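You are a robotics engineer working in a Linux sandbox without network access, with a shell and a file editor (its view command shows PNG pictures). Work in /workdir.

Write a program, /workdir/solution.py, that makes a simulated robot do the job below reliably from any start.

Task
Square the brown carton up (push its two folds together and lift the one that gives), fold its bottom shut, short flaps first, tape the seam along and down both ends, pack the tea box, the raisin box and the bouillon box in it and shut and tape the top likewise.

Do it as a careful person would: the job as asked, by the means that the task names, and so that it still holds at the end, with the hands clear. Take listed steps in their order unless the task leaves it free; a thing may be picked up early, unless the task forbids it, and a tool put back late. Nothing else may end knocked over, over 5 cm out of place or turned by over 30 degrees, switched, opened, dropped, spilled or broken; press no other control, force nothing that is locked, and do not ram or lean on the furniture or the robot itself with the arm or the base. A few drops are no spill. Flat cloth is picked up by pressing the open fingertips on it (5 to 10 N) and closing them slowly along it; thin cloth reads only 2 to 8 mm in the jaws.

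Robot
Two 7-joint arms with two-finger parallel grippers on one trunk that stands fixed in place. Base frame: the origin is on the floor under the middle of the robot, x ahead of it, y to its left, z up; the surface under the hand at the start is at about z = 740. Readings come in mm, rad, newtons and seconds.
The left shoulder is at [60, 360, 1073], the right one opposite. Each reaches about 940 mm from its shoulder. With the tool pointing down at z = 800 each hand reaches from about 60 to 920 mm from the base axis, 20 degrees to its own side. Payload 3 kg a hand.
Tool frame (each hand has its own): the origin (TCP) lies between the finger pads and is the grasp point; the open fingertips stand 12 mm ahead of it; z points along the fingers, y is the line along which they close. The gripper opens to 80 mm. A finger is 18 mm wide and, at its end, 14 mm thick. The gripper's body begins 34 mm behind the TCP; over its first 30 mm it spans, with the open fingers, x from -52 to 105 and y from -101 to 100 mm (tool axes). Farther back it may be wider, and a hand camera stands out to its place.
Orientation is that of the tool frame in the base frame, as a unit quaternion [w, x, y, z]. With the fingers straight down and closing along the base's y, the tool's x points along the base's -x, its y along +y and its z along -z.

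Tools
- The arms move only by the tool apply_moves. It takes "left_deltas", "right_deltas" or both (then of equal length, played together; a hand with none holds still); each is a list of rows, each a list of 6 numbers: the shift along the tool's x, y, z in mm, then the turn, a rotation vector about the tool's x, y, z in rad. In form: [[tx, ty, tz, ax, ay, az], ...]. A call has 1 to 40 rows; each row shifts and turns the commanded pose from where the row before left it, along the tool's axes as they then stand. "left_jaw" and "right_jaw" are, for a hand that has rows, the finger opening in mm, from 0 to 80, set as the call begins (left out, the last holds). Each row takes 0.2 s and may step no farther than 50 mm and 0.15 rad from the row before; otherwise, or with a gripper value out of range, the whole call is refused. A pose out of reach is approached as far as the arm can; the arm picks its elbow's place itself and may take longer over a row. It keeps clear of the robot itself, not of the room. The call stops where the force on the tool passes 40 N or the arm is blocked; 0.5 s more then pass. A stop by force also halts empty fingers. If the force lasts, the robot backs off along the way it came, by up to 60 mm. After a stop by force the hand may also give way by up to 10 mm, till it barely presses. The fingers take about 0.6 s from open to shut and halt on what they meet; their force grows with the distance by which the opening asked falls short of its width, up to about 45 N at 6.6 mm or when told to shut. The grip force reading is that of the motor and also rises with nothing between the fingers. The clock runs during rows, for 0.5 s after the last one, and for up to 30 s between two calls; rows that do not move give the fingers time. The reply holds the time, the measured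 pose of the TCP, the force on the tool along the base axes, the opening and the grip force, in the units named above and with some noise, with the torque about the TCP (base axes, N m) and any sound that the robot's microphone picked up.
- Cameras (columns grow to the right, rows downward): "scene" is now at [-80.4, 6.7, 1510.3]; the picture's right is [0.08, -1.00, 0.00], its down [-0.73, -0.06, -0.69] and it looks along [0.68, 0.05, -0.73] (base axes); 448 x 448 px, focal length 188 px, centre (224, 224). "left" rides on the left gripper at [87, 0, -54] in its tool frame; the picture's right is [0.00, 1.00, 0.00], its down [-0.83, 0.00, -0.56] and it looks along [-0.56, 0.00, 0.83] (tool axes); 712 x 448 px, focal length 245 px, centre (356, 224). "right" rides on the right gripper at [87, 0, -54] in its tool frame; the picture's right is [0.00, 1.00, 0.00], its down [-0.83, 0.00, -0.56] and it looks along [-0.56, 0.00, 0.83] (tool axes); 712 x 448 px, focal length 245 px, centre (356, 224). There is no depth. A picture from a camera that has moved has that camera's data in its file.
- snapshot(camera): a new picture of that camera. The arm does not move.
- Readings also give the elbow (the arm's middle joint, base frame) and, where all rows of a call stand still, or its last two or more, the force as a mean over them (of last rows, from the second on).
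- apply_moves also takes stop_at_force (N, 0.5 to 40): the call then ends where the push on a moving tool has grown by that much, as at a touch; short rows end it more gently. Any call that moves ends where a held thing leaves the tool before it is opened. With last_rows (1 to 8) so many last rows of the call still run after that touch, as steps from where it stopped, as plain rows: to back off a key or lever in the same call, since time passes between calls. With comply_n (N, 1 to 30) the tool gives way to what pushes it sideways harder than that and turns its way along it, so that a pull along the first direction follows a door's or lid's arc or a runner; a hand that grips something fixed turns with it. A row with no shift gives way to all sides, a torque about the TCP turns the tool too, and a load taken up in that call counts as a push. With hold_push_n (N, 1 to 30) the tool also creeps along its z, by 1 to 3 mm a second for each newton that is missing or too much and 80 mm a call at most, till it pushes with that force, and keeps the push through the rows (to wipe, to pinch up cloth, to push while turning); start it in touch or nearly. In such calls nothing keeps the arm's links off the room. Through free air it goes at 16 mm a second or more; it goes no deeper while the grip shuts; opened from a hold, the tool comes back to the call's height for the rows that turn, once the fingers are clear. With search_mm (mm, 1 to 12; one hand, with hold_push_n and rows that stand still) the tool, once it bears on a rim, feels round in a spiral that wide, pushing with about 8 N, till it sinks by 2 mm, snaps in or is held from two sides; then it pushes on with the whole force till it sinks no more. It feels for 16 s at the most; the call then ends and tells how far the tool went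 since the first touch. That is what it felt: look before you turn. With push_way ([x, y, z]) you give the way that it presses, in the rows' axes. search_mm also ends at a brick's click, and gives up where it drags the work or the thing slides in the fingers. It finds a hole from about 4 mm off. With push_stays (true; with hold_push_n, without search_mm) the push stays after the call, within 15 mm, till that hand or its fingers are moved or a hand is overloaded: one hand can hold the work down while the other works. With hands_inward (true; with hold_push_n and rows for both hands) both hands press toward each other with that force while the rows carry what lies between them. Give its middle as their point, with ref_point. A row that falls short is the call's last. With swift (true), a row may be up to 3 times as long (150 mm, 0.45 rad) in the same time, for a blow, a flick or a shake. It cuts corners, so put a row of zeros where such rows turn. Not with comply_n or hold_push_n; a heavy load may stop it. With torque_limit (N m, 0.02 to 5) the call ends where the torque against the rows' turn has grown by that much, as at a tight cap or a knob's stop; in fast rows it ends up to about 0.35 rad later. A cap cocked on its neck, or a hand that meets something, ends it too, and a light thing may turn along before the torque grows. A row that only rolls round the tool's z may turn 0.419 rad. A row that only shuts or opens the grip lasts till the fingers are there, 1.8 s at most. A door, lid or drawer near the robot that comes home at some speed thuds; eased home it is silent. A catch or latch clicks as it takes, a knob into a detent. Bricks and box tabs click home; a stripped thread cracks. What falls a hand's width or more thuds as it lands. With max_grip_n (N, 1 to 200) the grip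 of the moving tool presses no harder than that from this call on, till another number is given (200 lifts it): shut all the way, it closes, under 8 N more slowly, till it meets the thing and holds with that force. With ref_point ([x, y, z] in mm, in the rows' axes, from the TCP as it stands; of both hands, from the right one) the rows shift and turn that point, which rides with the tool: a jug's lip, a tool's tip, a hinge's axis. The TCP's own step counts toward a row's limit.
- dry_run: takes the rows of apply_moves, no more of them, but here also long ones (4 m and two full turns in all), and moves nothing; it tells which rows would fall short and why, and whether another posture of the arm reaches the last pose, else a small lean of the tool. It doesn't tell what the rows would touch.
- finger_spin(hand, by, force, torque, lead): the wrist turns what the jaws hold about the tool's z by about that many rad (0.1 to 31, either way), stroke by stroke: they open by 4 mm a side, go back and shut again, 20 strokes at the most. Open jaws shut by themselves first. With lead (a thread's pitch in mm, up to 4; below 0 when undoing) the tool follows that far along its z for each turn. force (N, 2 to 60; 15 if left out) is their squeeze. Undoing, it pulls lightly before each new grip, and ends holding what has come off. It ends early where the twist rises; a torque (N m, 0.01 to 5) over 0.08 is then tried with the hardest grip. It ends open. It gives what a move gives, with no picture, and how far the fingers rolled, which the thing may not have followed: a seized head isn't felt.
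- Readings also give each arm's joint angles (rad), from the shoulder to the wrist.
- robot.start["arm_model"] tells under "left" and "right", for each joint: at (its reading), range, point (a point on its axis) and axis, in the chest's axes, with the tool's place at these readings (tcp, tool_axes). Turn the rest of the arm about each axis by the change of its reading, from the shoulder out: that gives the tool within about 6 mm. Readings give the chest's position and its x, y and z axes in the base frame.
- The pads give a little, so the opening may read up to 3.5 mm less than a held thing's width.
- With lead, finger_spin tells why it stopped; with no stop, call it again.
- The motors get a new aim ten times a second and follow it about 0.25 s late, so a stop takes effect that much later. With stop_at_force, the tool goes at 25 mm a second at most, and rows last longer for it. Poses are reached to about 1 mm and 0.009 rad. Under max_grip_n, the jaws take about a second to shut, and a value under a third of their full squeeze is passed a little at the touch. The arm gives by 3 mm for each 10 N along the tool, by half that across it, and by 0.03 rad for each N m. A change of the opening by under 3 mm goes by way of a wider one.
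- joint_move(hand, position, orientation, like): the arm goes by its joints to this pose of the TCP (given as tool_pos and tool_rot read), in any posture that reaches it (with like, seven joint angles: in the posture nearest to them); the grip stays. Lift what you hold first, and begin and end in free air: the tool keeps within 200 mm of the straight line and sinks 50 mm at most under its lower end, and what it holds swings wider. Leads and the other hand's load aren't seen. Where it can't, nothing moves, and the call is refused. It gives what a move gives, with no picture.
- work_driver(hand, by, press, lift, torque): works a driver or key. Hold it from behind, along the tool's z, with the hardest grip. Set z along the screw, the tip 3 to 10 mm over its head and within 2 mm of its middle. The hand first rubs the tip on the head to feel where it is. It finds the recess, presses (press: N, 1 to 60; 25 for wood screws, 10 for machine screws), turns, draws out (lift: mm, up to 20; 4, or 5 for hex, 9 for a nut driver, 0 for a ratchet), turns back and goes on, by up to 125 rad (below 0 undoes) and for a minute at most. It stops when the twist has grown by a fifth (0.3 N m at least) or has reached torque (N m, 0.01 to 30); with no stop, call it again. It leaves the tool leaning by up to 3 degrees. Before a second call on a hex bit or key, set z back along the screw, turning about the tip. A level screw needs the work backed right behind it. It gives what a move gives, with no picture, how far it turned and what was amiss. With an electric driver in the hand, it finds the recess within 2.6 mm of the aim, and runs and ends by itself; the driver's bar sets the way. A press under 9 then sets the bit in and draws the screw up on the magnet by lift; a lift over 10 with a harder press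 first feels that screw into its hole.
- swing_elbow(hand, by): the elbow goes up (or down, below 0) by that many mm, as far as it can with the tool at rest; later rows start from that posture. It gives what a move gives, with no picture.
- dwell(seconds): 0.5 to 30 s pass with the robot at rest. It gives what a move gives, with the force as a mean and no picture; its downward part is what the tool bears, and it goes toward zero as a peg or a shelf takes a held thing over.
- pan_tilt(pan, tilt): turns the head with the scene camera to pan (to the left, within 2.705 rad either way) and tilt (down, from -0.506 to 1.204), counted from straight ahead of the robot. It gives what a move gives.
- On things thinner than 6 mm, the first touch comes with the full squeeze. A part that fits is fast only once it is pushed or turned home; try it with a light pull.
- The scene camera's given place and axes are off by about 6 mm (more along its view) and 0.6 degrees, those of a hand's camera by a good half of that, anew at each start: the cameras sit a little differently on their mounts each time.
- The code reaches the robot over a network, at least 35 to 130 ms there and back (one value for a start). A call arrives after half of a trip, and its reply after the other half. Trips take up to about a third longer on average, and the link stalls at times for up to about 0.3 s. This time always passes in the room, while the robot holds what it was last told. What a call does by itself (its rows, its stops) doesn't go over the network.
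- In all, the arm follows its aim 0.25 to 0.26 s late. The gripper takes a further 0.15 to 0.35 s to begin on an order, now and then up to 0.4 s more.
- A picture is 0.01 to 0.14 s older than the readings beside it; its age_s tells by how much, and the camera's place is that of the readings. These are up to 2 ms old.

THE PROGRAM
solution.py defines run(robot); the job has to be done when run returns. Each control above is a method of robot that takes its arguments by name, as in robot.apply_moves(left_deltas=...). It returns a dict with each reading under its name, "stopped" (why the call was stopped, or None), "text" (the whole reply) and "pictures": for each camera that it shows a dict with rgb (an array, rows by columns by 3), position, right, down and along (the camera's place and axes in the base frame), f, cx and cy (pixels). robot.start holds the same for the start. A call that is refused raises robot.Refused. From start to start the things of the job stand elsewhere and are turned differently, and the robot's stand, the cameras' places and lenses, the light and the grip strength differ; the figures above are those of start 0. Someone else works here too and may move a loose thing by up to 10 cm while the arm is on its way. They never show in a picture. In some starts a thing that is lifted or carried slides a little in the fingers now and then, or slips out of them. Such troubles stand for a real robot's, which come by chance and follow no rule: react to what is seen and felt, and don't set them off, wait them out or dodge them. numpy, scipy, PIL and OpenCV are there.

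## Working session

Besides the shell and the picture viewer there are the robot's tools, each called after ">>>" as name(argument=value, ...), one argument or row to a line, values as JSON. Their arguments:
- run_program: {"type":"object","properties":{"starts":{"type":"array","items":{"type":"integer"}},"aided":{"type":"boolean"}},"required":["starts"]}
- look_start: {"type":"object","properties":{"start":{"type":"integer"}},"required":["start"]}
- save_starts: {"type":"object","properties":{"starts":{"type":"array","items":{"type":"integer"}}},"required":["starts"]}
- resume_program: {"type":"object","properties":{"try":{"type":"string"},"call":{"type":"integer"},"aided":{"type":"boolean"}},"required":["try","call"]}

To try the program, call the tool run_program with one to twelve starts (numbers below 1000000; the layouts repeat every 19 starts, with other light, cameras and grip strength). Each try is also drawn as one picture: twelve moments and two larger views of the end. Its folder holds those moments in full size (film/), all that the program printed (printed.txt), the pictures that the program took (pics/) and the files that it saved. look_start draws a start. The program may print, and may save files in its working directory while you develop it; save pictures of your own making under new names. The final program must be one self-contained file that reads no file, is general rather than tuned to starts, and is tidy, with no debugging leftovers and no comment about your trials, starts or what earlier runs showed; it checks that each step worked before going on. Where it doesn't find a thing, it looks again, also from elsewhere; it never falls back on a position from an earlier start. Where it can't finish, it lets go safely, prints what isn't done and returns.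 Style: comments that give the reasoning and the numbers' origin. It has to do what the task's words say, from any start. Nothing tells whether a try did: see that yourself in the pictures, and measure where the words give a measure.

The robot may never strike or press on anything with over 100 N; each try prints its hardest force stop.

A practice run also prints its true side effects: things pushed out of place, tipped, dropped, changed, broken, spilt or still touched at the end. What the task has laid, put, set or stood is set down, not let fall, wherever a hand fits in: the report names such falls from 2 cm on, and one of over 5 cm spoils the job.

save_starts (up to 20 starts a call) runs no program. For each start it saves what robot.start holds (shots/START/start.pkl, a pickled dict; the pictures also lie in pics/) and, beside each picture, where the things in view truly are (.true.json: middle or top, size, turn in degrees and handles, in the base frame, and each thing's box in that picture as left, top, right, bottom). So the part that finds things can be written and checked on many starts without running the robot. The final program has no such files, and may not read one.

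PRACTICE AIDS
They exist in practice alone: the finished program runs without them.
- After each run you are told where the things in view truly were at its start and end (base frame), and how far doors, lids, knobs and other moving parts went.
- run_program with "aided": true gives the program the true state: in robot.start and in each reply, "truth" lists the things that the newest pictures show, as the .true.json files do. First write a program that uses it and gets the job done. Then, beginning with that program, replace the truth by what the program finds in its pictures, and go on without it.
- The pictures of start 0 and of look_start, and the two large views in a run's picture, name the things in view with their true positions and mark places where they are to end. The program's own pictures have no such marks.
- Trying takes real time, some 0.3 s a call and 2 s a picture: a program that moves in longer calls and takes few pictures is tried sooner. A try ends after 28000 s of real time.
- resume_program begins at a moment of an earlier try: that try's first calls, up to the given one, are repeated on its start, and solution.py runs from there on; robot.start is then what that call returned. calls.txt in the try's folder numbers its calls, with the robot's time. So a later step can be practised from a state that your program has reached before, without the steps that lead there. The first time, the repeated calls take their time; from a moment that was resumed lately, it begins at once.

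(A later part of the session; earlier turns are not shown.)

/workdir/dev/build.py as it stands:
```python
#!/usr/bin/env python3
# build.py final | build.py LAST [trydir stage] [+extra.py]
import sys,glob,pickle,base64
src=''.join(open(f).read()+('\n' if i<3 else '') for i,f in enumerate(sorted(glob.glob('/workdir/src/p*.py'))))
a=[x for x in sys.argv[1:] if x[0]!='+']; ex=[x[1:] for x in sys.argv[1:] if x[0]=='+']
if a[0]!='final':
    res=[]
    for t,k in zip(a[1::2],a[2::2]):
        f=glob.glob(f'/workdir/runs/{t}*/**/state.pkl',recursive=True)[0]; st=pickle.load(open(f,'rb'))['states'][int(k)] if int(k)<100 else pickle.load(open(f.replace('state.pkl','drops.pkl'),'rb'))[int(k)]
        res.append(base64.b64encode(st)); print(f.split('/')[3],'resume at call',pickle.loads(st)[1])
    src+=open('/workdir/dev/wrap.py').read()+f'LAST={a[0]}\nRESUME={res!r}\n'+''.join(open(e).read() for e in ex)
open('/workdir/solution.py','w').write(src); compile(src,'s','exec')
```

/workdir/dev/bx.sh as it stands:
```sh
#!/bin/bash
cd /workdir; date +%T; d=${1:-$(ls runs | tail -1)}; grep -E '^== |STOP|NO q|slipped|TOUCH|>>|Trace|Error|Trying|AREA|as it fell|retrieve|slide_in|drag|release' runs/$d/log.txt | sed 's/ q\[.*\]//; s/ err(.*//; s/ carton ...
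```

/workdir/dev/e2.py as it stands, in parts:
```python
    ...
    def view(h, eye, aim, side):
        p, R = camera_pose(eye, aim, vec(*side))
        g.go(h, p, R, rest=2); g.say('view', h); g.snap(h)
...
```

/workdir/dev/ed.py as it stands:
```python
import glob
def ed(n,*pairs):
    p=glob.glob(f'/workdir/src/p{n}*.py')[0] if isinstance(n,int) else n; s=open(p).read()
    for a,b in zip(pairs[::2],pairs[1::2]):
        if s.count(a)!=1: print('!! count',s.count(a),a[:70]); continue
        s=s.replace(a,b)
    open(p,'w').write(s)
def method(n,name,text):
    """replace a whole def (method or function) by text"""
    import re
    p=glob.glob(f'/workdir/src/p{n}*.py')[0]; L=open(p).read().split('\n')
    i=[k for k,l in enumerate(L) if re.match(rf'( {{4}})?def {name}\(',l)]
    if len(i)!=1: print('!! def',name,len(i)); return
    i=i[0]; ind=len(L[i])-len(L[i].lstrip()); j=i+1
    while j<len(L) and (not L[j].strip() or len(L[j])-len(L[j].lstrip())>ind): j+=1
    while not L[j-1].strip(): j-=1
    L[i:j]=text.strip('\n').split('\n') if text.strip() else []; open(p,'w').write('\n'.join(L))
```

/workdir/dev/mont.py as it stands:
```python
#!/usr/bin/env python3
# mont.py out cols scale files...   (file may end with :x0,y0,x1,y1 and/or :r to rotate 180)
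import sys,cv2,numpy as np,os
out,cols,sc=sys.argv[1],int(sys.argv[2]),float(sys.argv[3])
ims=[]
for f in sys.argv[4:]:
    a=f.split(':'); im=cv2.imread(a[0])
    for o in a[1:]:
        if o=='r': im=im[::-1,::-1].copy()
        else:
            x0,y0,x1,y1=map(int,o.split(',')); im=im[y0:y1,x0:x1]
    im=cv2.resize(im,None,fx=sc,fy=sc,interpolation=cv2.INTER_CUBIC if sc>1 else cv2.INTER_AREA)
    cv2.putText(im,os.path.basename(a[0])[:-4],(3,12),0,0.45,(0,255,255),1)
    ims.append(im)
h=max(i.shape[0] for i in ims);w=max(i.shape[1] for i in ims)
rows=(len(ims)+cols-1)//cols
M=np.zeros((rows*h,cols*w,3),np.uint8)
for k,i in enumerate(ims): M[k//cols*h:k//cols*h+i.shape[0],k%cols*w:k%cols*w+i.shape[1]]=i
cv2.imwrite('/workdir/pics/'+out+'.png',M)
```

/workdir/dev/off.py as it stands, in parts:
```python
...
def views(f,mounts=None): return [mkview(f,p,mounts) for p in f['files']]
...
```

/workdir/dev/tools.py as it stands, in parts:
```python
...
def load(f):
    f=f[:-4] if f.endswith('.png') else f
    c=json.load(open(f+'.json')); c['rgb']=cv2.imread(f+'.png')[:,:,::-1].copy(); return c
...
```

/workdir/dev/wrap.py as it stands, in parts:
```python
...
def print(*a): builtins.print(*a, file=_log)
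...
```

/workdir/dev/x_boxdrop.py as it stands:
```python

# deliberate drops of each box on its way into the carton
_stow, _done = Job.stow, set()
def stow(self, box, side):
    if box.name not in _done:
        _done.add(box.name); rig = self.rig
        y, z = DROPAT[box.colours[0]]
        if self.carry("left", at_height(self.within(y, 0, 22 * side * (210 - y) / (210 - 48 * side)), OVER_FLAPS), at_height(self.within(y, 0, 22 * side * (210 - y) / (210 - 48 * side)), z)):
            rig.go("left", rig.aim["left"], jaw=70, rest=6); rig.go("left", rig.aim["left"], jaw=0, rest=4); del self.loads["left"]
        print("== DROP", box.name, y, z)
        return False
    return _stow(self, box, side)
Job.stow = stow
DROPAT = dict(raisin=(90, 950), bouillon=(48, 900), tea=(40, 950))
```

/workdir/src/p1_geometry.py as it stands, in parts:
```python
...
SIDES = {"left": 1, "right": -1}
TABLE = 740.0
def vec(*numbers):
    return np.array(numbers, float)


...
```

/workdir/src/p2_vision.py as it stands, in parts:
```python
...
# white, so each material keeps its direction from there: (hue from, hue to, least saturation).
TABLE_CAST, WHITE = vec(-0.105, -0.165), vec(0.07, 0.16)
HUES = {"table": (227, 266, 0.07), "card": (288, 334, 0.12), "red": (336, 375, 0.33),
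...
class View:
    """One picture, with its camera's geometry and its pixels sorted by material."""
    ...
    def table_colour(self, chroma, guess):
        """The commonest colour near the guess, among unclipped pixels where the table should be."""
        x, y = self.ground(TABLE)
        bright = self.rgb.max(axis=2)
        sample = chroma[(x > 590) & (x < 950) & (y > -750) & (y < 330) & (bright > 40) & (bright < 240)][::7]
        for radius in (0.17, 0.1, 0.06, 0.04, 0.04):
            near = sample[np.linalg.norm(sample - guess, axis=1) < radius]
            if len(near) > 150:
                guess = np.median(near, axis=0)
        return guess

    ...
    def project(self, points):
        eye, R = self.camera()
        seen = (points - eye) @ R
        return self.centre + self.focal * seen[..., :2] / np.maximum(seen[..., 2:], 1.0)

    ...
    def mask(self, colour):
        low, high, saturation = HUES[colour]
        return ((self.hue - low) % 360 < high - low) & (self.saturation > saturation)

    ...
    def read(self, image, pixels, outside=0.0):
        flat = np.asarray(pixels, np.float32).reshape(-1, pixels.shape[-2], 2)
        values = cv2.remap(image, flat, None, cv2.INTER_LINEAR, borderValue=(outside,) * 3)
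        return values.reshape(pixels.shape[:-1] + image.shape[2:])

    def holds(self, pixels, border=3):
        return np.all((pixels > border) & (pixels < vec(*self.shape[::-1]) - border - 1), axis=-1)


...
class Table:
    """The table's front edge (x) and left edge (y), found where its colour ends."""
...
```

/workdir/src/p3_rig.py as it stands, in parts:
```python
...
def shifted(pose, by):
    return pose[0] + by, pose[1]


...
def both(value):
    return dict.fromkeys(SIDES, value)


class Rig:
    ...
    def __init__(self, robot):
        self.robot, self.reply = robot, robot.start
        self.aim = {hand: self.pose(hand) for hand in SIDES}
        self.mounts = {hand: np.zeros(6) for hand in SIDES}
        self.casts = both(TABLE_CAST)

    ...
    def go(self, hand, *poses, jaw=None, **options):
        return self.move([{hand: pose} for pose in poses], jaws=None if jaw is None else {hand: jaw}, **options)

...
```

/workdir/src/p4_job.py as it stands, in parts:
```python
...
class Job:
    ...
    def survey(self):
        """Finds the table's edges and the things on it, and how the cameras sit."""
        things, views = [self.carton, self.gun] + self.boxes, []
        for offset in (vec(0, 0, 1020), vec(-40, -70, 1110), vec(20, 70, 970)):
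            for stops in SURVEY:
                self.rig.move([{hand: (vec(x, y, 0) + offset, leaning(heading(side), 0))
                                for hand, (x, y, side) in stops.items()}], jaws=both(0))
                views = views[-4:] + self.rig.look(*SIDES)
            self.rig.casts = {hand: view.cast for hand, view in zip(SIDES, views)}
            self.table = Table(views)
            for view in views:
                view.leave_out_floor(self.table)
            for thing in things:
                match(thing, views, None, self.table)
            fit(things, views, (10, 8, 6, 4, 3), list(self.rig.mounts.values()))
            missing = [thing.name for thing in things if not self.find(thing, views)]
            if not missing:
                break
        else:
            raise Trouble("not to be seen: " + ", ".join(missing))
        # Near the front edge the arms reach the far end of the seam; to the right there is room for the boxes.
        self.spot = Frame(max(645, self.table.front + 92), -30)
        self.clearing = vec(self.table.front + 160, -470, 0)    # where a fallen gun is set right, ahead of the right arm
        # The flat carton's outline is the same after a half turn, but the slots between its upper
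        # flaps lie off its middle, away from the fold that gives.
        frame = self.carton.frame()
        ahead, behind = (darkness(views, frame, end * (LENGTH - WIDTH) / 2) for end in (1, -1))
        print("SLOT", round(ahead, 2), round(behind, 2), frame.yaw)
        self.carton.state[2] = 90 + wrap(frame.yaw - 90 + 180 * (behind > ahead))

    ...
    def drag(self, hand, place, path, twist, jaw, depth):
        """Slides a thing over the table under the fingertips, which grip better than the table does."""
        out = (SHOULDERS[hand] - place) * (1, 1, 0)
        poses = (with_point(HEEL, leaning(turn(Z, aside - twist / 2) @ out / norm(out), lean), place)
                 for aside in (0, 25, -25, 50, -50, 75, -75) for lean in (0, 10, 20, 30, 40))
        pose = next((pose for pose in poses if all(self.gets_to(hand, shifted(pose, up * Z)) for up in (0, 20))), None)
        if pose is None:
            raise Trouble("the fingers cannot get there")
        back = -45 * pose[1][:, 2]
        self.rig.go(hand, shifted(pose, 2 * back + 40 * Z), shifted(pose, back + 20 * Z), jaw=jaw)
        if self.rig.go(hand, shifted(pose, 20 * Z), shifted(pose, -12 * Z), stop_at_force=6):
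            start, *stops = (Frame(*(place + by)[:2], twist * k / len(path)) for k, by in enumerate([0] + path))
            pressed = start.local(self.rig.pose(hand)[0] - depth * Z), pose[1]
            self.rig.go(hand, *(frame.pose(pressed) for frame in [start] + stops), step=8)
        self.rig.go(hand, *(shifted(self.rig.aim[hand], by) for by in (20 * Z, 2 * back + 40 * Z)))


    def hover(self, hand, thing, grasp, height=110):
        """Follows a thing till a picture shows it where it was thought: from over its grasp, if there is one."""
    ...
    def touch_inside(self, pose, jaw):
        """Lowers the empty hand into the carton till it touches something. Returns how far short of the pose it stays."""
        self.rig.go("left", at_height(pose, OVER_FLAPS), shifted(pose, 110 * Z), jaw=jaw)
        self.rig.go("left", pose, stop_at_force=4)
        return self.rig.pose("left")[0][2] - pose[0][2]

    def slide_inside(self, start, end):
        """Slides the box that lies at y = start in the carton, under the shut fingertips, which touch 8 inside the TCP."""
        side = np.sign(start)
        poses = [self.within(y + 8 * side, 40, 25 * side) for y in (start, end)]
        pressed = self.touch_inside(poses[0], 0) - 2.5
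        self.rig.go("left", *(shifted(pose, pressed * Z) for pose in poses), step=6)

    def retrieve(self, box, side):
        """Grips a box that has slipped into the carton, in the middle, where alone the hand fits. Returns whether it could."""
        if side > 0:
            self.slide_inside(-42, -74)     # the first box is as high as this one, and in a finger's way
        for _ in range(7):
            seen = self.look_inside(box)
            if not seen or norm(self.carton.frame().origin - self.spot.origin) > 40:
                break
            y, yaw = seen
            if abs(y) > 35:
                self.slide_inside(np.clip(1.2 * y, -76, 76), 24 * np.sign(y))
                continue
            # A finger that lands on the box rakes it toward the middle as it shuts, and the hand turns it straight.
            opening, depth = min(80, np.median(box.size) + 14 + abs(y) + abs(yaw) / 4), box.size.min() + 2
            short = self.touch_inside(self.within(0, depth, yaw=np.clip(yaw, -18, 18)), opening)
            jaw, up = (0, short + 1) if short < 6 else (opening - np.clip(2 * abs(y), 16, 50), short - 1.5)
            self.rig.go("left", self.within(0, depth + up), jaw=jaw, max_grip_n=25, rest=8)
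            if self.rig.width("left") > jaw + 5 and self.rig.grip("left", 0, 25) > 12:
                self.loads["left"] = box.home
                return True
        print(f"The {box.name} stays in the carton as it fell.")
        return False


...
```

View /workdir/runs/082_start111/film.png

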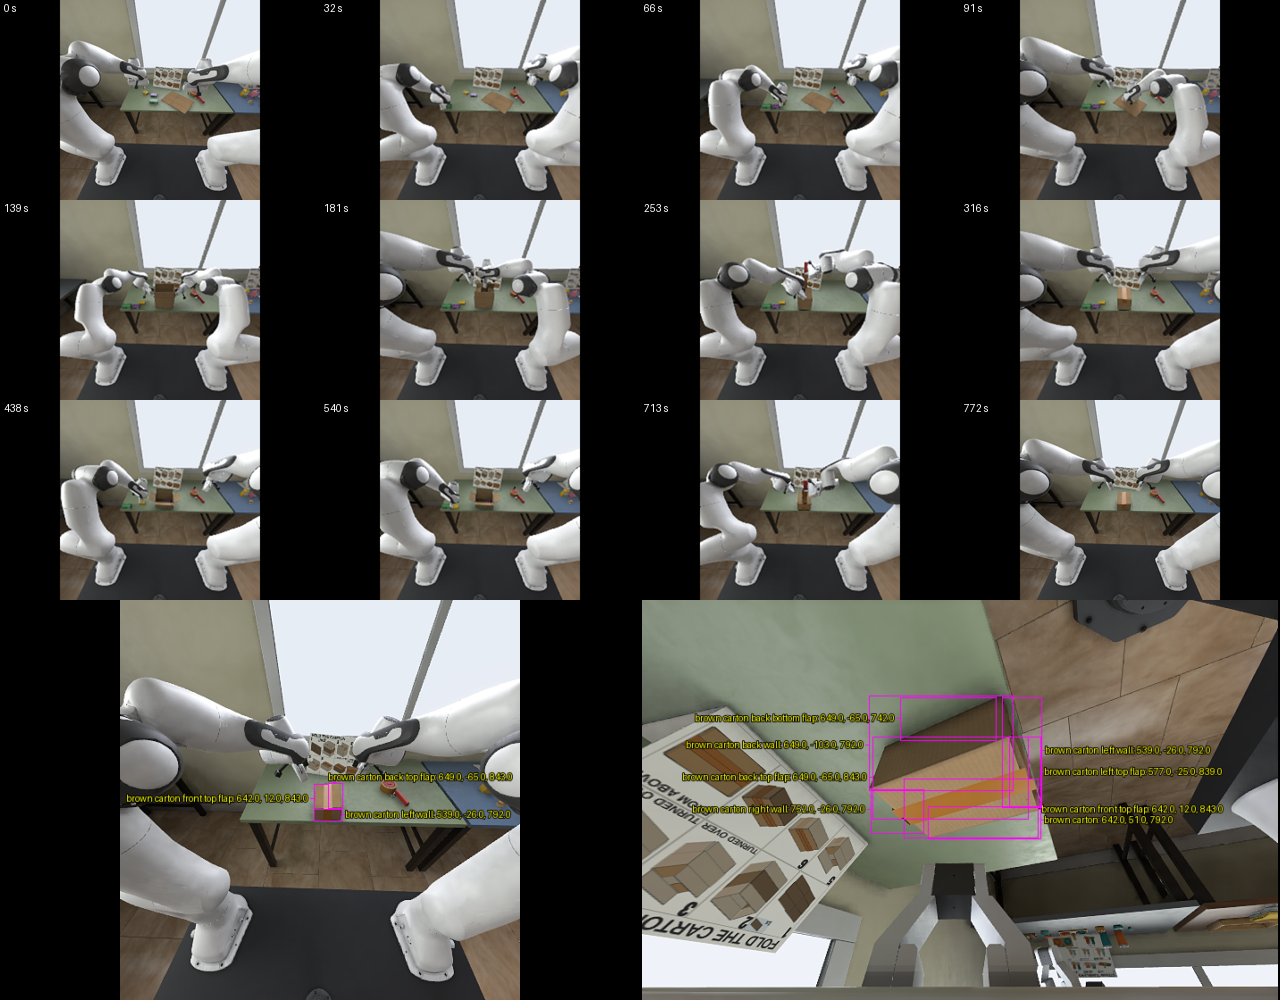

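```bash
cd /workdir && head -30 runs/082_start113/log.txt | cut -c1-200; cat dev/lg.sh; dev/lg.sh 082_start106 112 145 170
```

```text
== 0 find the things (call 0, 0s) corner 2.0
 #1 2s survey L(590,178,1020)w0 R(590,-330,1019)w0
 #2 2s survey pic1 left
 #3 2s survey pic2 right
 #4 4s survey L(620,22,1021)w0 R(619,-430,1020)w0 | gun(832,-638,769)y31 
 #5 4s survey pic3 left
 #6 4s survey pic4 right
 #7 8s survey L(690,190,1020)w0 R(691,-499,1021)w0
 #8 8s survey pic5 left
 #9 8s survey pic6 right | Rb=0 Rt=0 
  FIND#9 carton NO q[0.08, 0.09, 0.06, 0.05, 0.09, 0.11, 0.06, 0.05, 0.07, 0.08, 0.07, 0.07, 0.07, 0.08, 0.05, 0.05] (810,-521,126,178,0,0,0,0) err(80.0 -228.5 33.9)
  FIND#9 tape gun ok q[0.82] (832,-638,31,0) err(-0.2 -0.2 0.1)
  FIND#9 raisin box NO q[0.0, 0.0, 0.0, 0.0, 0.0, 0.0, 0.0, 0.0] (769,-993,-21) err(-64.5 -1042.5 -15.4)
  FIND#9 bouillon box NO q[0.53, 0.5, 0.53, 0.0, 0.53, 0.33, 0.53, 0.25] (883,-1243,88) err(176.1 -1357.9 -83.0)
  FIND#9 tea box NO q[0.0, 0.0, 0.0, 0.0, 0.0, 0.0, 0.0, 0.0] (723,-920,-24) err(60.0 -947.0 -22.0)
 #10 39s survey L(551,110,1109)w0 R(551,-400,1110)w0
 #11 39s survey pic7 left
 #12 39s survey pic8 right
 #13 41s survey L(580,-48,1110)w0 R(578,-501,1109)w0
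 #14 41s survey pic9 left
 #15 41s survey pic10 right
 #16 46s survey L(650,119,1111)w0 R(649,-570,1110)w0
 #17 46s survey pic11 left
 #18 46s survey pic12 right
  FIND#18 carton ok q[0.95] (730,-293,92,178,0,0,0,0) err(0.1 -0.2 0.5)
  FIND#18 tape gun ok q[0.92] (832,-638,31,0) err(0.0 -0.4 0.0)
  FIND#18 raisin box ok q[0.86] (833,49,-5) err(-1.1 -0.3 0.5)
  FIND#18 bouillon box ok q[0.85] (706,114,171) err(-1.4 -0.8 0.3)
  FIND#18 tea box ok q[0.67, 0.48, 0.66, 0.48, 0.67, 0.48, 0.66, 0.47] (662,26,-2) err(-1.4 -0.6 -0.3)
SLOT 2.08 0.09 92.49165010122123
#!/bin/bash
# lg.sh try from to
sed -n "/^ #$2 /,/^ #$3 /p" /workdir/runs/$1/log.txt | grep -v ' pic[0-9]* \(left\|right\)$' | sed 's/(the readings are from after the stop); the commanded pose is now the measured one//; s/the force on the tool passed its limit//' | cut -c1-${4:-210}
 #112 222s hover L(625,-31,933)F(-3,1,20)w80 R(766,-549,928)w80
  FIND#113 tape gun ok q[1.0] (804,-525,11,0) err(0.4 -0.1 0.0)
 #114 225s take L(625,-31,933)F(-2,2,19)w80 R(769,-549,814)w38
 #115 227s take L(625,-31,933)F(-2,1,19)w80 R(768,-548,770)F(1,0,3)w38
 #116 228s take L(625,-31,933)F(-2,0,20)w80 R(768,-548,770)F(1,0,4)w22 | gun(803,-523,769)y11 
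 #117 229s take L(625,-31,933)F(-2,1,20)w80 R(767,-548,828)F(0,0,-4)w22 | carton(674,45,866)y180t90 gun(803,-524,827)y11 
 #118 231s bring_gun L(625,-31,936)F(2,0,5)w80 R(736,-443,883)w0 STOP stopped in row 8 (right hand): the held thing left the tool; the commanded pose is now the measured 
 #119 233s bring_gun L(625,-31,936)F(-1,1,6)w80 R(736,-442,882)w0
Something slipped out of the right hand.
 #120 236s see_carton L(625,-31,935)F(-1,2,6)w80 R(606,-169,1108)w0 | carton(675,44,866)y180t90 Bb=88 
  FIND#121 carton ok q[0.82] (671,-31,-2,88,90,90,88,88) err(-0.2 1.8 -1.9)
 #122 239s hover L(625,-31,935)F(1,1,5)w80 R(766,-547,929)w80
  FIND#123 tape gun ok q[0.4, 0.4, 0.12, 0.17, 0.32, 0.16, 0.93, 0.93, 0.59, 0.59, 0.47, 0.3, 0.93, 0.93, 0.59, 0.59, 0.47, 0.3, 0.07, 0.11, 0.1, 0.08, 0.15, 0.08, 0.16, 
 #124 243s hover L(625,-31,936)F(1,0,6)w80 R(732,-511,928)w80
  FIND#125 tape gun ok q[1.0] (775,-497,-5,0) err(-0.0 0.2 0.1)
 #126 245s take L(625,-31,936)F(0,1,6)w80 R(734,-512,815)w38
 #127 247s take L(625,-31,935)F(0,0,6)w80 R(732,-511,770)F(-2,1,3)w38
 #128 248s take L(625,-31,935)F(0,2,5)w80 R(732,-511,770)F(1,0,3)w22
 #129 250s take L(625,-31,935)F(0,1,6)w80 R(733,-512,829)F(0,1,-4)w22 | gun(775,-498,828)y-5 
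 #130 256s bring_gun L(625,-31,935)F(0,0,7)w80 R(840,-36,1058)F(1,0,-4)w22 | gun(848,-45,896)y-133t86 
 #131 256s bring_gun pic34 right | gun(848,-45,895)y-133t86 
 #132 260s bring_gun L(625,-31,935)F(-1,1,6)w80 R(690,-292,1048)F(-1,0,-4)w22 | gun(799,-305,928)y-9t87 
 #133 262s lower L(625,-32,938)F(0,1,5)w80 R(706,-348,1025)w0 STOP stopped in row 6 (right hand): the held thing left the tool; the commanded pose is now the measured one
 #134 264s lower L(625,-32,938)F(0,1,5)w80 R(706,-348,1025)w0
Something slipped out of the right hand.
 #135 267s see_carton R(604,-170,1108)F(0,0,-2)w0 | carton(675,43,866)y180t90 
  FIND#136 carton ok q[0.82] (672,-31,-2,88,90,90,87,87) err(0.9 2.2 -1.8)
 #137 270s hover L(625,-32,938)F(1,0,5)w80 R(733,-510,929)w80
  FIND#138 tape gun ok q[0.0, 0.0, 0.06, 0.0, 0.0, 0.0, 0.06, 0.06, 0.0, 0.0, 0.0, 0.0, 0.06, 0.06, 0.0, 0.0, 0.0, 0.0, 0.05, 0.06, 0.11, 0.0, 0.31, 0.09, 0.16, 0.08, 0.0
 #139 278s hover L(625,-32,938)F(0,1,5)w80 R(753,-327,930)w80 | gun(798,-321,769)y-13 
  FIND#140 tape gun ok q[1.0] (797,-321,-13,0) err(-0.8 0.2 -0.1)
 #141 281s take L(625,-32,938)F(0,1,6)w80 R(753,-329,813)w38
 #142 283s take R(754,-328,769)F(-1,1,3)w38 | gun(797,-321,769)y-13 
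 #143 284s take L(625,-32,938)F(0,1,5)w80 R(754,-328,769)F(0,-1,3)w22 | gun(797,-321,769)y-14t1 
 #144 285s take L(625,-32,938)F(0,0,5)w80 R(754,-327,829)F(1,0,-3)w22 | gun(798,-320,829)y-13 
 #145 291s bring_gun L(625,-32,938)F(0,2,6)w80 R(840,-36,1054)F(0,0,-4)w22 | gun(857,-37,1014)y-91t89 
```

```bash
cd /workdir && ls runs/082_start113/pics | head -20; cat dev/off.py | head -40; python3 dev/mont.py m 3 0.7 $(ls runs/082_start113/pics/*.png | head -6)
```

```text
000_left.json
000_left.png
000_right.json
000_right.png
000_scene.json
000_scene.png
002_left.json
002_left.png
003_right.json
003_right.png
005_left.json
005_left.png
006_right.json
006_right.png
009_left.json
009_left.png
010_right.json
010_right.png
013_left.json
013_left.png
import sys,glob,pickle,time; sys.path.insert(0,'/workdir/dev')
from tools import load
for f in sorted(glob.glob('/workdir/src/p*.py')): exec(open(f).read())
np.set_printoptions(precision=2,suppress=True,linewidth=200)
def finds(d):
    d=glob.glob(f'/workdir/runs/{d}*')[0] if d[0]!='/' else d
    pics=[p for p in sorted(glob.glob(d+'/pics/*.png')) if '/000_' not in p]
    F=pickle.load(open(d+'/state.pkl','rb'))['finds']
    import re
    total=max([int(x) for x in re.findall(r' pic(\d+) ',open(d+'/log.txt').read())]); pics=pics[-total:]
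    for f in F: f['files']=pics[f['pic']-f['count']:f['pic']]; f['dir']=d; f['pics']=pics
    return F
def mkview(f,p,mounts=None):
    h='left' if 'left' in p else 'right'; t=object.__new__(Table); t.__dict__.update(f['table'])
    v=View(load(p),f['casts'][h],(mounts or f['mounts'])[h]); v.leave_out_floor(t); return v
def views(f,mounts=None): return [mkview(f,p,mounts) for p in f['files']]
def thing(f):
    t=object.__new__(globals()[f['cls']]); t.__dict__.update(pickle.loads(f['before'])); return t
def draw(v,things):
    im=np.clip(v.rgb,0,255).astype(np.uint8)[:,:,::-1].copy()
    for t in things:
        for p in outline(v,t)[4]: cv2.circle(im,(int(round(p[0]*4)),int(round(p[1]*4))),3,(255,0,255),-1,cv2.LINE_AA,2)
    return im
```

```bash
cd /workdir && cat > /tmp/t113.py <<'E'
exec(open('/workdir/dev/off.py').read())
d='/workdir/runs/082_start113'
pics=[p for p in sorted(glob.glob(d+'/pics/*.png')) if '/000_' not in p]
for a in (0,6):
    V=[View(load(p),TABLE_CAST,np.zeros(6)) for p in pics[a:a+6]]
    print([v.cast for v in V]); print(vars(Table(V)))
    x, y = np.meshgrid(np.arange(420, 760, 2.0), np.arange(-400, 700, 2.0), indexing="ij")
    grid = np.dstack([x, y, np.full(x.shape, TABLE)])
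    votes = sum(view.read(view.mask("table").astype(np.float32), view.project(grid)) for view in V)
    green = votes / np.maximum(sum(view.holds(view.project(grid)) for view in V), 1)
    cv2.imwrite(f'/tmp/g{a}.png',cv2.resize((np.clip(green,0,1)*255).astype(np.uint8)[::-1,::-1],(712,448)))
    print(green.max())
E
python3 /tmp/t113.py; python3 dev/mont.py m 4 0.5 $(ls runs/082_start113/pics/*.png | grep -v 000_ | head -6) /tmp/g0.png /tmp/g6.png
```

```text
[array([-0.1 , -0.25], dtype=float32), array([-0.14, -0.17], dtype=float32), array([ 0.05, -0.29], dtype=float32), array([-0.14, -0.17], dtype=float32), array([-0.1 , -0.17]), array([-0.14, -0.16], dtype=float32)]
{'front': 578.0, 'left': -400.0}
0.9427734375
[array([ 0.05, -0.28], dtype=float32), array([-0.14, -0.17], dtype=float32), array([-0.1 , -0.17]), array([-0.14, -0.16], dtype=float32), array([-0.1 , -0.17]), array([-0.14, -0.16], dtype=float32)]
{'front': 576.0, 'left': -400.0}
1.0
```

View /workdir/pics/m.png

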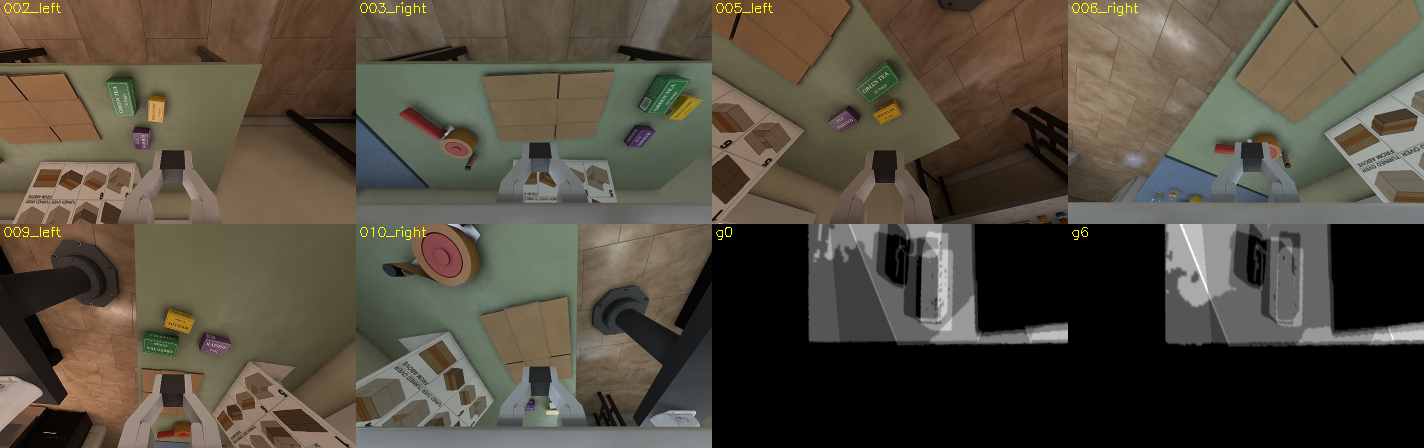

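```bash
cd /workdir && cat > /tmp/e.py <<'E'
import sys; sys.path.insert(0,'/workdir/dev')
from ed import *
ed(2,'''        for radius in (0.17, 0.1, 0.06, 0.04, 0.04):
''','''        if guess is None:
            # Whatever the cast, the table is the greenest of the large surfaces.
            guess = np.median(sample[sample[:, 0] < np.percentile(sample[:, 0], 35)], axis=0)
        for radius in (0.17, 0.1, 0.06, 0.04, 0.04):
''','TABLE_CAST, WHITE = vec(-0.105, -0.165), vec(0.07, 0.16)','WHITE = vec(0.07, 0.16)')
ed(3,'self.casts = both(TABLE_CAST)','self.casts = both(None)')
ed(4,'''self.rig.casts = {hand: view.cast for hand, view in zip(SIDES, views)}''','''self.rig.casts = {hand: np.median([view.cast for view in views[k::2]], axis=0) for k, hand in enumerate(SIDES)}''')
E
python3 /tmp/e.py; cat > /tmp/tcast.py <<'E'
exec(open('/workdir/dev/off.py').read())
import os
seen={}
for d in sorted(glob.glob('/workdir/runs/*_start*')):
    if os.path.exists(d+'/log.txt') and 'survey pic6' in open(d+'/log.txt').read(): seen[int(d.split('start')[1])]=d
R=[]
for s,d in sorted(seen.items()):
    pics=[p for p in sorted(glob.glob(d+'/pics/*.png')) if '/000_' not in p][:6]
    V=[View(load(p),None,np.zeros(6)) for p in pics]
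    C=np.array([v.cast for v in V]); m=[np.median(C[k::2],axis=0) for k in (0,1)]
    dev=max(np.abs(C[k::2]-m[k]).max() for k in (0,1)); t=Table(V); R+=m
    print(s,s%19,int(t.front),int(t.left),'%.2f'%dev,end=' | ')
R=np.array(R); print(); print(R.mean(0),R.std(0),R.min(0),R.max(0))
E
python3 /tmp/tcast.py
```

```text
0 0 530 390 0.02 | 6 6 532 538 0.03 | 45 7 528 392 0.04 | 46 8 528 340 0.03 | 47 9 532 338 0.01 | 50 12 528 542 0.02 | 52 14 578 394 0.01 | 55 17 526 452 0.05 | 57 0 528 384 0.01 | 58 1 582 344 0.01 | 59 2 528 450 0.04 | 60 3 528 484 0.02 | 61 4 528 392 0.01 | 62 5 532 392 0.03 | 67 10 528 442 0.01 | 68 11 578 490 0.02 | 70 13 534 528 0.01 | 72 15 528 444 0.01 | 73 16 530 460 0.02 | 75 18 582 402 0.00 | 77 1 580 342 0.03 | 82 6 532 446 0.01 | 83 7 532 392 0.03 | 84 8 530 346 0.01 | 85 9 530 352 0.03 | 90 14 578 390 0.01 | 94 18 580 394 0.03 | 96 1 580 338 0.02 | 97 2 528 450 0.02 | 98 3 530 492 0.02 | 100 5 536 390 0.01 | 101 6 530 550 0.01 | 104 9 530 342 0.01 | 106 11 578 488 0.02 | 109 14 582 396 0.01 | 111 16 530 492 0.05 | 113 18 578 396 0.01 | 
[-0.1  -0.16] [0.04 0.04] [-0.21 -0.29] [ 0.05 -0.06]
```

```bash
cd /workdir && cat > /tmp/e.py <<'E'
import sys; sys.path.insert(0,'/workdir/dev')
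from ed import *
ed(4,'''        if side > 0:
            self.slide_inside(-42, -74)     # the first box is as high as this one, and in a finger's way
        for _ in range(7):''','''        for _ in range(7):''',
'''            # A finger that lands on the box rakes it toward the middle as it shuts, and the hand turns it straight.
            opening, depth = min(80, np.median(box.size) + 14 + abs(y) + abs(yaw) / 4), box.size.min() + 2
''','''            if side > 0:
                self.slide_inside(-52, -76)     # the first box is as high as this one, and in a finger's way
            # A finger that lands on the box rakes it toward the middle as it shuts, and the hand turns it straight.
            opening = min(68 if side > 0 else 80, np.median(box.size) + 14 + abs(y) + abs(yaw) / 4)
            depth = box.size.min() + 2
''','''        return False


    def fetch_box''','''        return False

    def fetch_box''','''2 * back + 40 * Z)))


    def hover''','''2 * back + 40 * Z)))

    def hover''')
E
python3 /tmp/e.py; python3 dev/build.py 15 070_start84 13 070_start94 13 070_start83 13 +dev/x_boxdrop.py
```

```text
070_start84 resume at call 188
070_start94 resume at call 184
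070_start83 resume at call 195
```

>>> resume_program(
  try="070_start84",
  call=188,
  aided=true,
)

```text
start 84: the program ran to its end; ended at 567 s after 91 calls; force stops 0; side effects: give tea was dropped, not set down; give bouillon was dropped, not set down; tea box was let fall 15 cm into its place; bouillon box was let fall 12 cm into its place; picture: runs/083_start84/film.png
truly, at the start (base frame, mm): brown carton middle [645.0, -267.0, 742.0], turned -66.0 degrees; tea box middle [647.0, 82.0, 760.0], turned 167.0 degrees; brown carton inside top [605.0, -285.0, 818.0], turned -66.0 degrees; raisin box middle [622.0, -84.0, 755.0], turned -161.0 degrees; bouillon box middle [772.0, 46.0, 756.0], turned 171.0 degrees; brown carton back bottom flap middle [624.0, -440.0, 751.0], turned to 0.0 degrees (shut 90.0, open 0.0); brown carton front bottom flap middle [564.0, -303.0, 742.0], turned to 0.0 degrees (shut 90.0, open 0.0); brown carton left bottom flap middle [556.0, -273.0, 748.0], turned to 0.0 degrees (shut 90.0, open 0.0); brown carton back wall middle [705.0, -404.0, 751.0], turned to 178.0 degrees (shut 90.0, open 0.0); brown carton left wall middle [633.0, -239.0, 748.0], turned to 2.0 degrees (shut 90.0, open 0.0); brown carton back top flap middle [787.0, -369.0, 751.0], turned to 0.0 degrees (shut 90.0, open 0.0); brown carton left top flap middle [711.0, -205.0, 748.0], turned to 0.0 degrees (shut 90.0, open 0.0); brown carton front top flap middle [727.0, -231.0, 742.0], turned to 0.0 degrees (shut 90.0, open 0.0)
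truly, at the end (base frame, mm): brown carton middle [566.0, -72.0, 792.0], turned 88.0 degrees; tea box middle [637.0, -63.0, 772.0], turned 179.0 degrees; brown carton inside top [642.0, -75.0, 748.0], turned 88.0 degrees; raisin box middle [634.0, -134.0, 762.0], turned 176.0 degrees; bouillon box middle [642.0, -10.0, 763.0], turned 177.0 degrees; brown carton back top flap middle [720.0, -72.0, 881.0], turned to -1.0 degrees (shut 90.0, open 0.0); brown carton back wall middle [719.0, -72.0, 792.0], turned to 92.5 degrees (shut 90.0, open 0.0); brown carton left top flap middle [638.0, -212.0, 857.0], turned to -61.4 degrees (shut 90.0, open 0.0); brown carton right top flap middle [647.0, 69.0, 857.0], turned to -62.4 degrees (shut 90.0, open 0.0); brown carton front top flap middle [531.0, -70.0, 858.0], turned to -66.8 degrees (shut 90.0, open 0.0); brown carton right wall middle [647.0, 35.0, 792.0], turned to 87.5 degrees (shut 90.0, open 0.0); brown carton left wall middle [638.0, -179.0, 792.0], turned to 87.5 degrees (shut 90.0, open 0.0); brown carton back bottom flap middle [681.0, -71.0, 742.0], turned to 90.0 degrees (shut 90.0, open 0.0); brown carton right bottom flap middle [647.0, -3.0, 745.0], turned to 89.7 degrees (shut 90.0, open 0.0); brown carton left bottom flap middle [638.0, -141.0, 745.0], turned to 89.7 degrees (shut 90.0, open 0.0); brown carton front bottom flap middle [604.0, -74.0, 742.0], turned to 90.0 degrees (shut 90.0, open 0.0)
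truly, parts that move: brown carton back bottom flap turns from 90 (shut) to 0 (open) degrees: 0 at the start, 0 to 90 on the way, 90 at the end; brown carton front bottom flap turns from 90 (shut) to 0 (open) degrees: 0 at the start, 0 to 90.1 on the way, 90 at the end; brown carton left bottom flap turns from 90 (shut) to 0 (open) degrees: 0 at the start, 0 to 89.8 on the way, 89.7 at the end; brown carton back wall turns from 90 (shut) to 0 (open) degrees: 178 at the start, 92.5 to 178 on the way, 92.5 at the end; brown carton left wall turns from 90 (shut) to 0 (open) degrees: 2 at the start, 2 to 87.5 on the way, 87.5 at the end; brown carton back top flap turns from 90 (shut) to 0 (open) degrees: 0 at the start, -1 to 0 on the way, -1 at the end; brown carton left top flap turns from 90 (shut) to 0 (open) degrees: 0 at the start, -62.1 to 0 on the way, -61.4 at the end; brown carton front top flap turns from 90 (shut) to 0 (open) degrees: 0 at the start, -67.1 to 0 on the way, -66.8 at the end
ok
```

```bash
cd /workdir && dev/bx.sh
```

```text
01:20:42
== 13 pack the raisin box (call 188, 0s) corner 87.5
== DROP raisin box 90 950
AREA raisin box 4576 [ -2.6  22.6 780. ] -12.3
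AREA raisin box 4576 [ -2.   22.9 780. ] -12.8
 #211 touch_inside L(640,-24,792)w80 TOUCH | raisin(643,-4,761)y164t176 
 #212 retrieve L(640,-25,790)w34 | raisin(635,-24,759)y176t180 
AREA raisin box 4576 [ -6.8   1.7 780. ] -0.6
 #219 touch_inside L(638,-23,780)w70 TOUCH
 #220 retrieve L(638,-24,781)w54 | 
 #221 retrieve L(638,-24,781)w54
 #223 stow L(636,-74,792)w54 TOUCH | raisin(632,-81,771)y176t158 
 #224 release L(635,-74,791)w61 | raisin(632,-84,762)y176t180 
AREA raisin box 4852 [ -6.9 -58.4 780. ] -2.7
== 14 pack the bouillon box (call 229, 474s) corner 87.5
== DROP bouillon box 48 900
AREA bouillon box 3380 [ -5.2  62.2 780. ] 3.5
AREA bouillon box 3396 [ -5.1  62.5 780. ] 1.5
 #252 touch_inside L(640,62,797)F(-1,1,4)w0 TOUCH | bouillon(640,41,763)y178 
 #253 slide_inside L(642,11,797)F(-1,5,8)w0 | raisin(634,-134,762)y176t180 bouillon(642,-10,763)y177 
AREA bouillon box 3464 [ -3.6  62.6 780. ] 3.7
The bouillon box stays in the carton as it fell.
== 15 pack the tea box (call 258, 528s) corner 87.5
== DROP tea box 40 950
AREA tea box 4288 [ -4.6  11.6 780. ] 1.3
AREA tea box 4280 [ -3.6  12.1 780. ] 1.6
The tea box stays in the carton as it fell.
== END ok 567s
```

```bash
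cd /workdir && dev/bx.sh 081_start84 | sed -n '12,40p'; cat > /tmp/e.py <<'E'
import sys; sys.path.insert(0,'/workdir/dev')
from ed import *
ed(4,'''        pressed = self.touch_inside(poses[0], 0) - 2.5
        self.rig.go("left", *(shifted(pose, pressed * Z) for pose in poses), step=6)
''','''        up = self.touch_inside(poses[0], 0)
        # Under a harder push the box would take the carton along.
        self.rig.go("left", *(shifted(pose, up * Z) for pose in poses), step=5, hold_push_n=2.5, push_way=(-Z @ poses[0][1]).tolist())
''')
E
python3 /tmp/e.py; python3 dev/build.py 15 070_start84 13 070_start94 13 070_start83 13 +dev/x_boxdrop.py
```

```text
== 14 pack the bouillon box (call 221, 455s) corner 87.5
== DROP bouillon box 48 900
AREA bouillon box 3520 [ -4.7  74.9 780. ] 6.3
 #239 touch_inside L(642,-77,795)w0 TOUCH
 #240 slide_inside L(642,-105,795)F(0,4,6)w0 | raisin(648,-118,762)y-173t180 bouillon(647,30,763)y178 
AREA bouillon box 3584 [ -4.1  75.5 780. ] 3.6
 #247 touch_inside L(648,39,798)w0 TOUCH
 #248 slide_inside L(644,-15,797)F(-1,0,5)w0 | raisin(648,-116,762)y-175t180 bouillon(644,-2,763)y-180t1 
AREA bouillon box 3472 [ -4.1  43.2 780. ] 4.1
 #255 touch_inside L(646,15,797)w0 TOUCH
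 #256 slide_inside L(644,-12,797)F(-1,2,5)w0 | bouillon(643,-27,762)y-180t6 
AREA bouillon box 3524 [ -4.4  17.6 780. ] 6.7
 #263 touch_inside L(643,-44,791)w80 TOUCH
 #264 retrieve L(644,-45,791)F(-1,-2,3)w43 | raisin(648,-105,763)y-176t178 bouillon(644,-42,759)y175 
AREA bouillon box 3516 [ -3.1   2.4 780. ] -1.5
 #271 touch_inside L(646,-45,791)w62 TOUCH | bouillon(644,-43,759)y175 
 #272 retrieve L(643,-44,791)F(0,-2,3)w46 | raisin(648,-100,762)y-175t179 
AREA bouillon box 3504 [ -3.7   2.2 780. ] 0.6
 #279 touch_inside L(645,-46,791)w62 TOUCH
 #280 retrieve L(644,-45,791)F(0,-3,4)w45 | raisin(648,-95,763)y-176t177 bouillon(644,-41,759)y177 
AREA bouillon box 3452 [ -2.5   5.8 780. ] 3.2
 #287 touch_inside L(644,-44,791)w66 TOUCH
 #288 retrieve L(644,-46,791)F(-1,0,3)w49 | raisin(646,-91,762)y180t180 bouillon(644,-40,759)y179 
AREA bouillon box 3436 [ -3.3   7.  780. ] 6.3
 #295 touch_inside L(645,-46,791)w68 TOUCH | raisin(647,-91,762)y180t180 
 #296 retrieve L(644,-44,791)w51
The bouillon box stays in the carton as it fell.
== 15 pack the tea box (call 296, 608s) corner 87.5
== DROP tea box 40 950
070_start84 resume at call 188
070_start94 resume at call 184
070_start83 resume at call 195
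```

>>> resume_program(
  try="070_start84",
  call=188,
  aided=true,
)

```text
start 84: the program ran to its end; ended at 637 s after 124 calls; force stops 0; side effects: give tea was dropped, not set down; give bouillon was dropped, not set down; tea box was let fall 15 cm into its place; bouillon box was let fall 12 cm into its place; picture: runs/084_start84/film.png
truly, at the start (base frame, mm): brown carton middle [645.0, -267.0, 742.0], turned -66.0 degrees; tea box middle [647.0, 82.0, 760.0], turned 167.0 degrees; brown carton inside top [605.0, -285.0, 818.0], turned -66.0 degrees; raisin box middle [622.0, -84.0, 755.0], turned -161.0 degrees; bouillon box middle [772.0, 46.0, 756.0], turned 171.0 degrees; brown carton back bottom flap middle [624.0, -440.0, 751.0], turned to 0.0 degrees (shut 90.0, open 0.0); brown carton front bottom flap middle [564.0, -303.0, 742.0], turned to 0.0 degrees (shut 90.0, open 0.0); brown carton left bottom flap middle [556.0, -273.0, 748.0], turned to 0.0 degrees (shut 90.0, open 0.0); brown carton back wall middle [705.0, -404.0, 751.0], turned to 178.0 degrees (shut 90.0, open 0.0); brown carton left wall middle [633.0, -239.0, 748.0], turned to 2.0 degrees (shut 90.0, open 0.0); brown carton back top flap middle [787.0, -369.0, 751.0], turned to 0.0 degrees (shut 90.0, open 0.0); brown carton left top flap middle [711.0, -205.0, 748.0], turned to 0.0 degrees (shut 90.0, open 0.0); brown carton front top flap middle [727.0, -231.0, 742.0], turned to 0.0 degrees (shut 90.0, open 0.0)
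truly, at the end (base frame, mm): brown carton middle [566.0, -76.0, 792.0], turned 86.0 degrees; tea box middle [644.0, -4.0, 775.0], turned 179.0 degrees; brown carton inside top [643.0, -81.0, 748.0], turned 86.0 degrees; raisin box middle [639.0, -146.0, 762.0], turned 165.0 degrees; bouillon box middle [645.0, -55.0, 762.0], turned -175.0 degrees; brown carton back top flap middle [721.0, -80.0, 881.0], turned to -0.9 degrees (shut 90.0, open 0.0); brown carton back wall middle [720.0, -80.0, 792.0], turned to 92.5 degrees (shut 90.0, open 0.0); brown carton right top flap middle [651.0, 63.0, 857.0], turned to -62.4 degrees (shut 90.0, open 0.0); brown carton left top flap middle [635.0, -218.0, 857.0], turned to -61.8 degrees (shut 90.0, open 0.0); brown carton front top flap middle [531.0, -73.0, 858.0], turned to -66.7 degrees (shut 90.0, open 0.0); brown carton right wall middle [651.0, 29.0, 792.0], turned to 87.5 degrees (shut 90.0, open 0.0); brown carton left wall middle [636.0, -184.0, 792.0], turned to 87.5 degrees (shut 90.0, open 0.0); brown carton back bottom flap middle [682.0, -77.0, 742.0], turned to 90.0 degrees (shut 90.0, open 0.0); brown carton right bottom flap middle [650.0, -9.0, 745.0], turned to 89.7 degrees (shut 90.0, open 0.0); brown carton left bottom flap middle [637.0, -146.0, 745.0], turned to 89.7 degrees (shut 90.0, open 0.0); brown carton front bottom flap middle [605.0, -78.0, 742.0], turned to 90.0 degrees (shut 90.0, open 0.0)
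truly, parts that move: brown carton back bottom flap turns from 90 (shut) to 0 (open) degrees: 0 at the start, 0 to 90 on the way, 90 at the end; brown carton front bottom flap turns from 90 (shut) to 0 (open) degrees: 0 at the start, 0 to 90.1 on the way, 90 at the end; brown carton left bottom flap turns from 90 (shut) to 0 (open) degrees: 0 at the start, 0 to 89.8 on the way, 89.7 at the end; brown carton back wall turns from 90 (shut) to 0 (open) degrees: 178 at the start, 92.5 to 178 on the way, 92.5 at the end; brown carton left wall turns from 90 (shut) to 0 (open) degrees: 2 at the start, 2 to 87.5 on the way, 87.5 at the end; brown carton back top flap turns from 90 (shut) to 0 (open) degrees: 0 at the start, -1 to 0 on the way, -0.9 at the end; brown carton left top flap turns from 90 (shut) to 0 (open) degrees: 0 at the start, -62.2 to 0 on the way, -61.8 at the end; brown carton front top flap turns from 90 (shut) to 0 (open) degrees: 0 at the start, -67.1 to 0 on the way, -66.7 at the end
ok
```

```bash
cd /workdir && dev/bx.sh | tail -n +14
```

```text
AREA bouillon box 3504 [ -3.5  73.1 780. ] 3.0
AREA bouillon box 3528 [ -3.9  73.2 780. ] 1.6
 #244 touch_inside L(646,55,797)w0 TOUCH | raisin(643,-86,762)y173t180 
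 #245 slide_inside L(642,3,797)w0 | bouillon(644,10,763)y-179 
AREA bouillon box 3476 [ -2.5  40.  780. ] 4.2
 #252 touch_inside L(645,26,797)w0 TOUCH | raisin(643,-86,762)y173t180 
 #253 slide_inside L(643,2,797)w0 | bouillon(645,-8,762)y-172t6 
AREA bouillon box 3508 [ -0.1  20.7 780. ] 14.0
 #260 touch_inside L(639,-88,795)F(0,1,2)w0 TOUCH | bouillon(646,-8,762)y-172t6 
 #261 slide_inside L(636,-113,795)F(-1,2,3)w0 | raisin(640,-107,762)y165t180 bouillon(645,-17,762)y-172t6 
 #263 touch_inside L(642,-29,807)w68 TOUCH
 #264 retrieve L(641,-30,806)w26 | raisin(640,-106,762)y165t180 bouillon(646,-17,762)y-172t6 
AREA bouillon box 3492 [  0.3  20.4 780. ] 14.4
 #271 touch_inside L(638,-97,795)w0 TOUCH | raisin(640,-107,762)y165t180 
 #272 slide_inside L(637,-122,795)F(0,2,3)w0 | raisin(639,-128,762)y165t180 bouillon(645,-38,762)y-172t6 
 #274 touch_inside L(641,-38,814)w68 TOUCH
 #275 retrieve L(642,-39,813)w28 | bouillon(645,-38,762)y-173t6 
AREA bouillon box 3516 [  1.   20.7 780. ] 12.5
 #282 touch_inside L(637,-120,795)w0 TOUCH
 #283 slide_inside L(636,-143,795)F(0,2,2)w0 | raisin(638,-146,762)y165t180 bouillon(645,-57,762)y-173t6 
 #285 touch_inside L(639,-60,812)w68 TOUCH
 #286 retrieve L(641,-59,812)w27 | raisin(639,-146,762)y165t180 bouillon(646,-57,762)y-173t6 
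AREA bouillon box 3472 [  0.1  20.7 780. ] 13.2
The bouillon box stays in the carton as it fell.
== 15 pack the tea box (call 291, 598s) corner 87.5
== DROP tea box 40 950
AREA tea box 2852 [-14.8  80.8 780. ] 0.0
AREA tea box 2912 [-14.   80.9 780. ] 2.6
The tea box stays in the carton as it fell.
== END ok 637s
```

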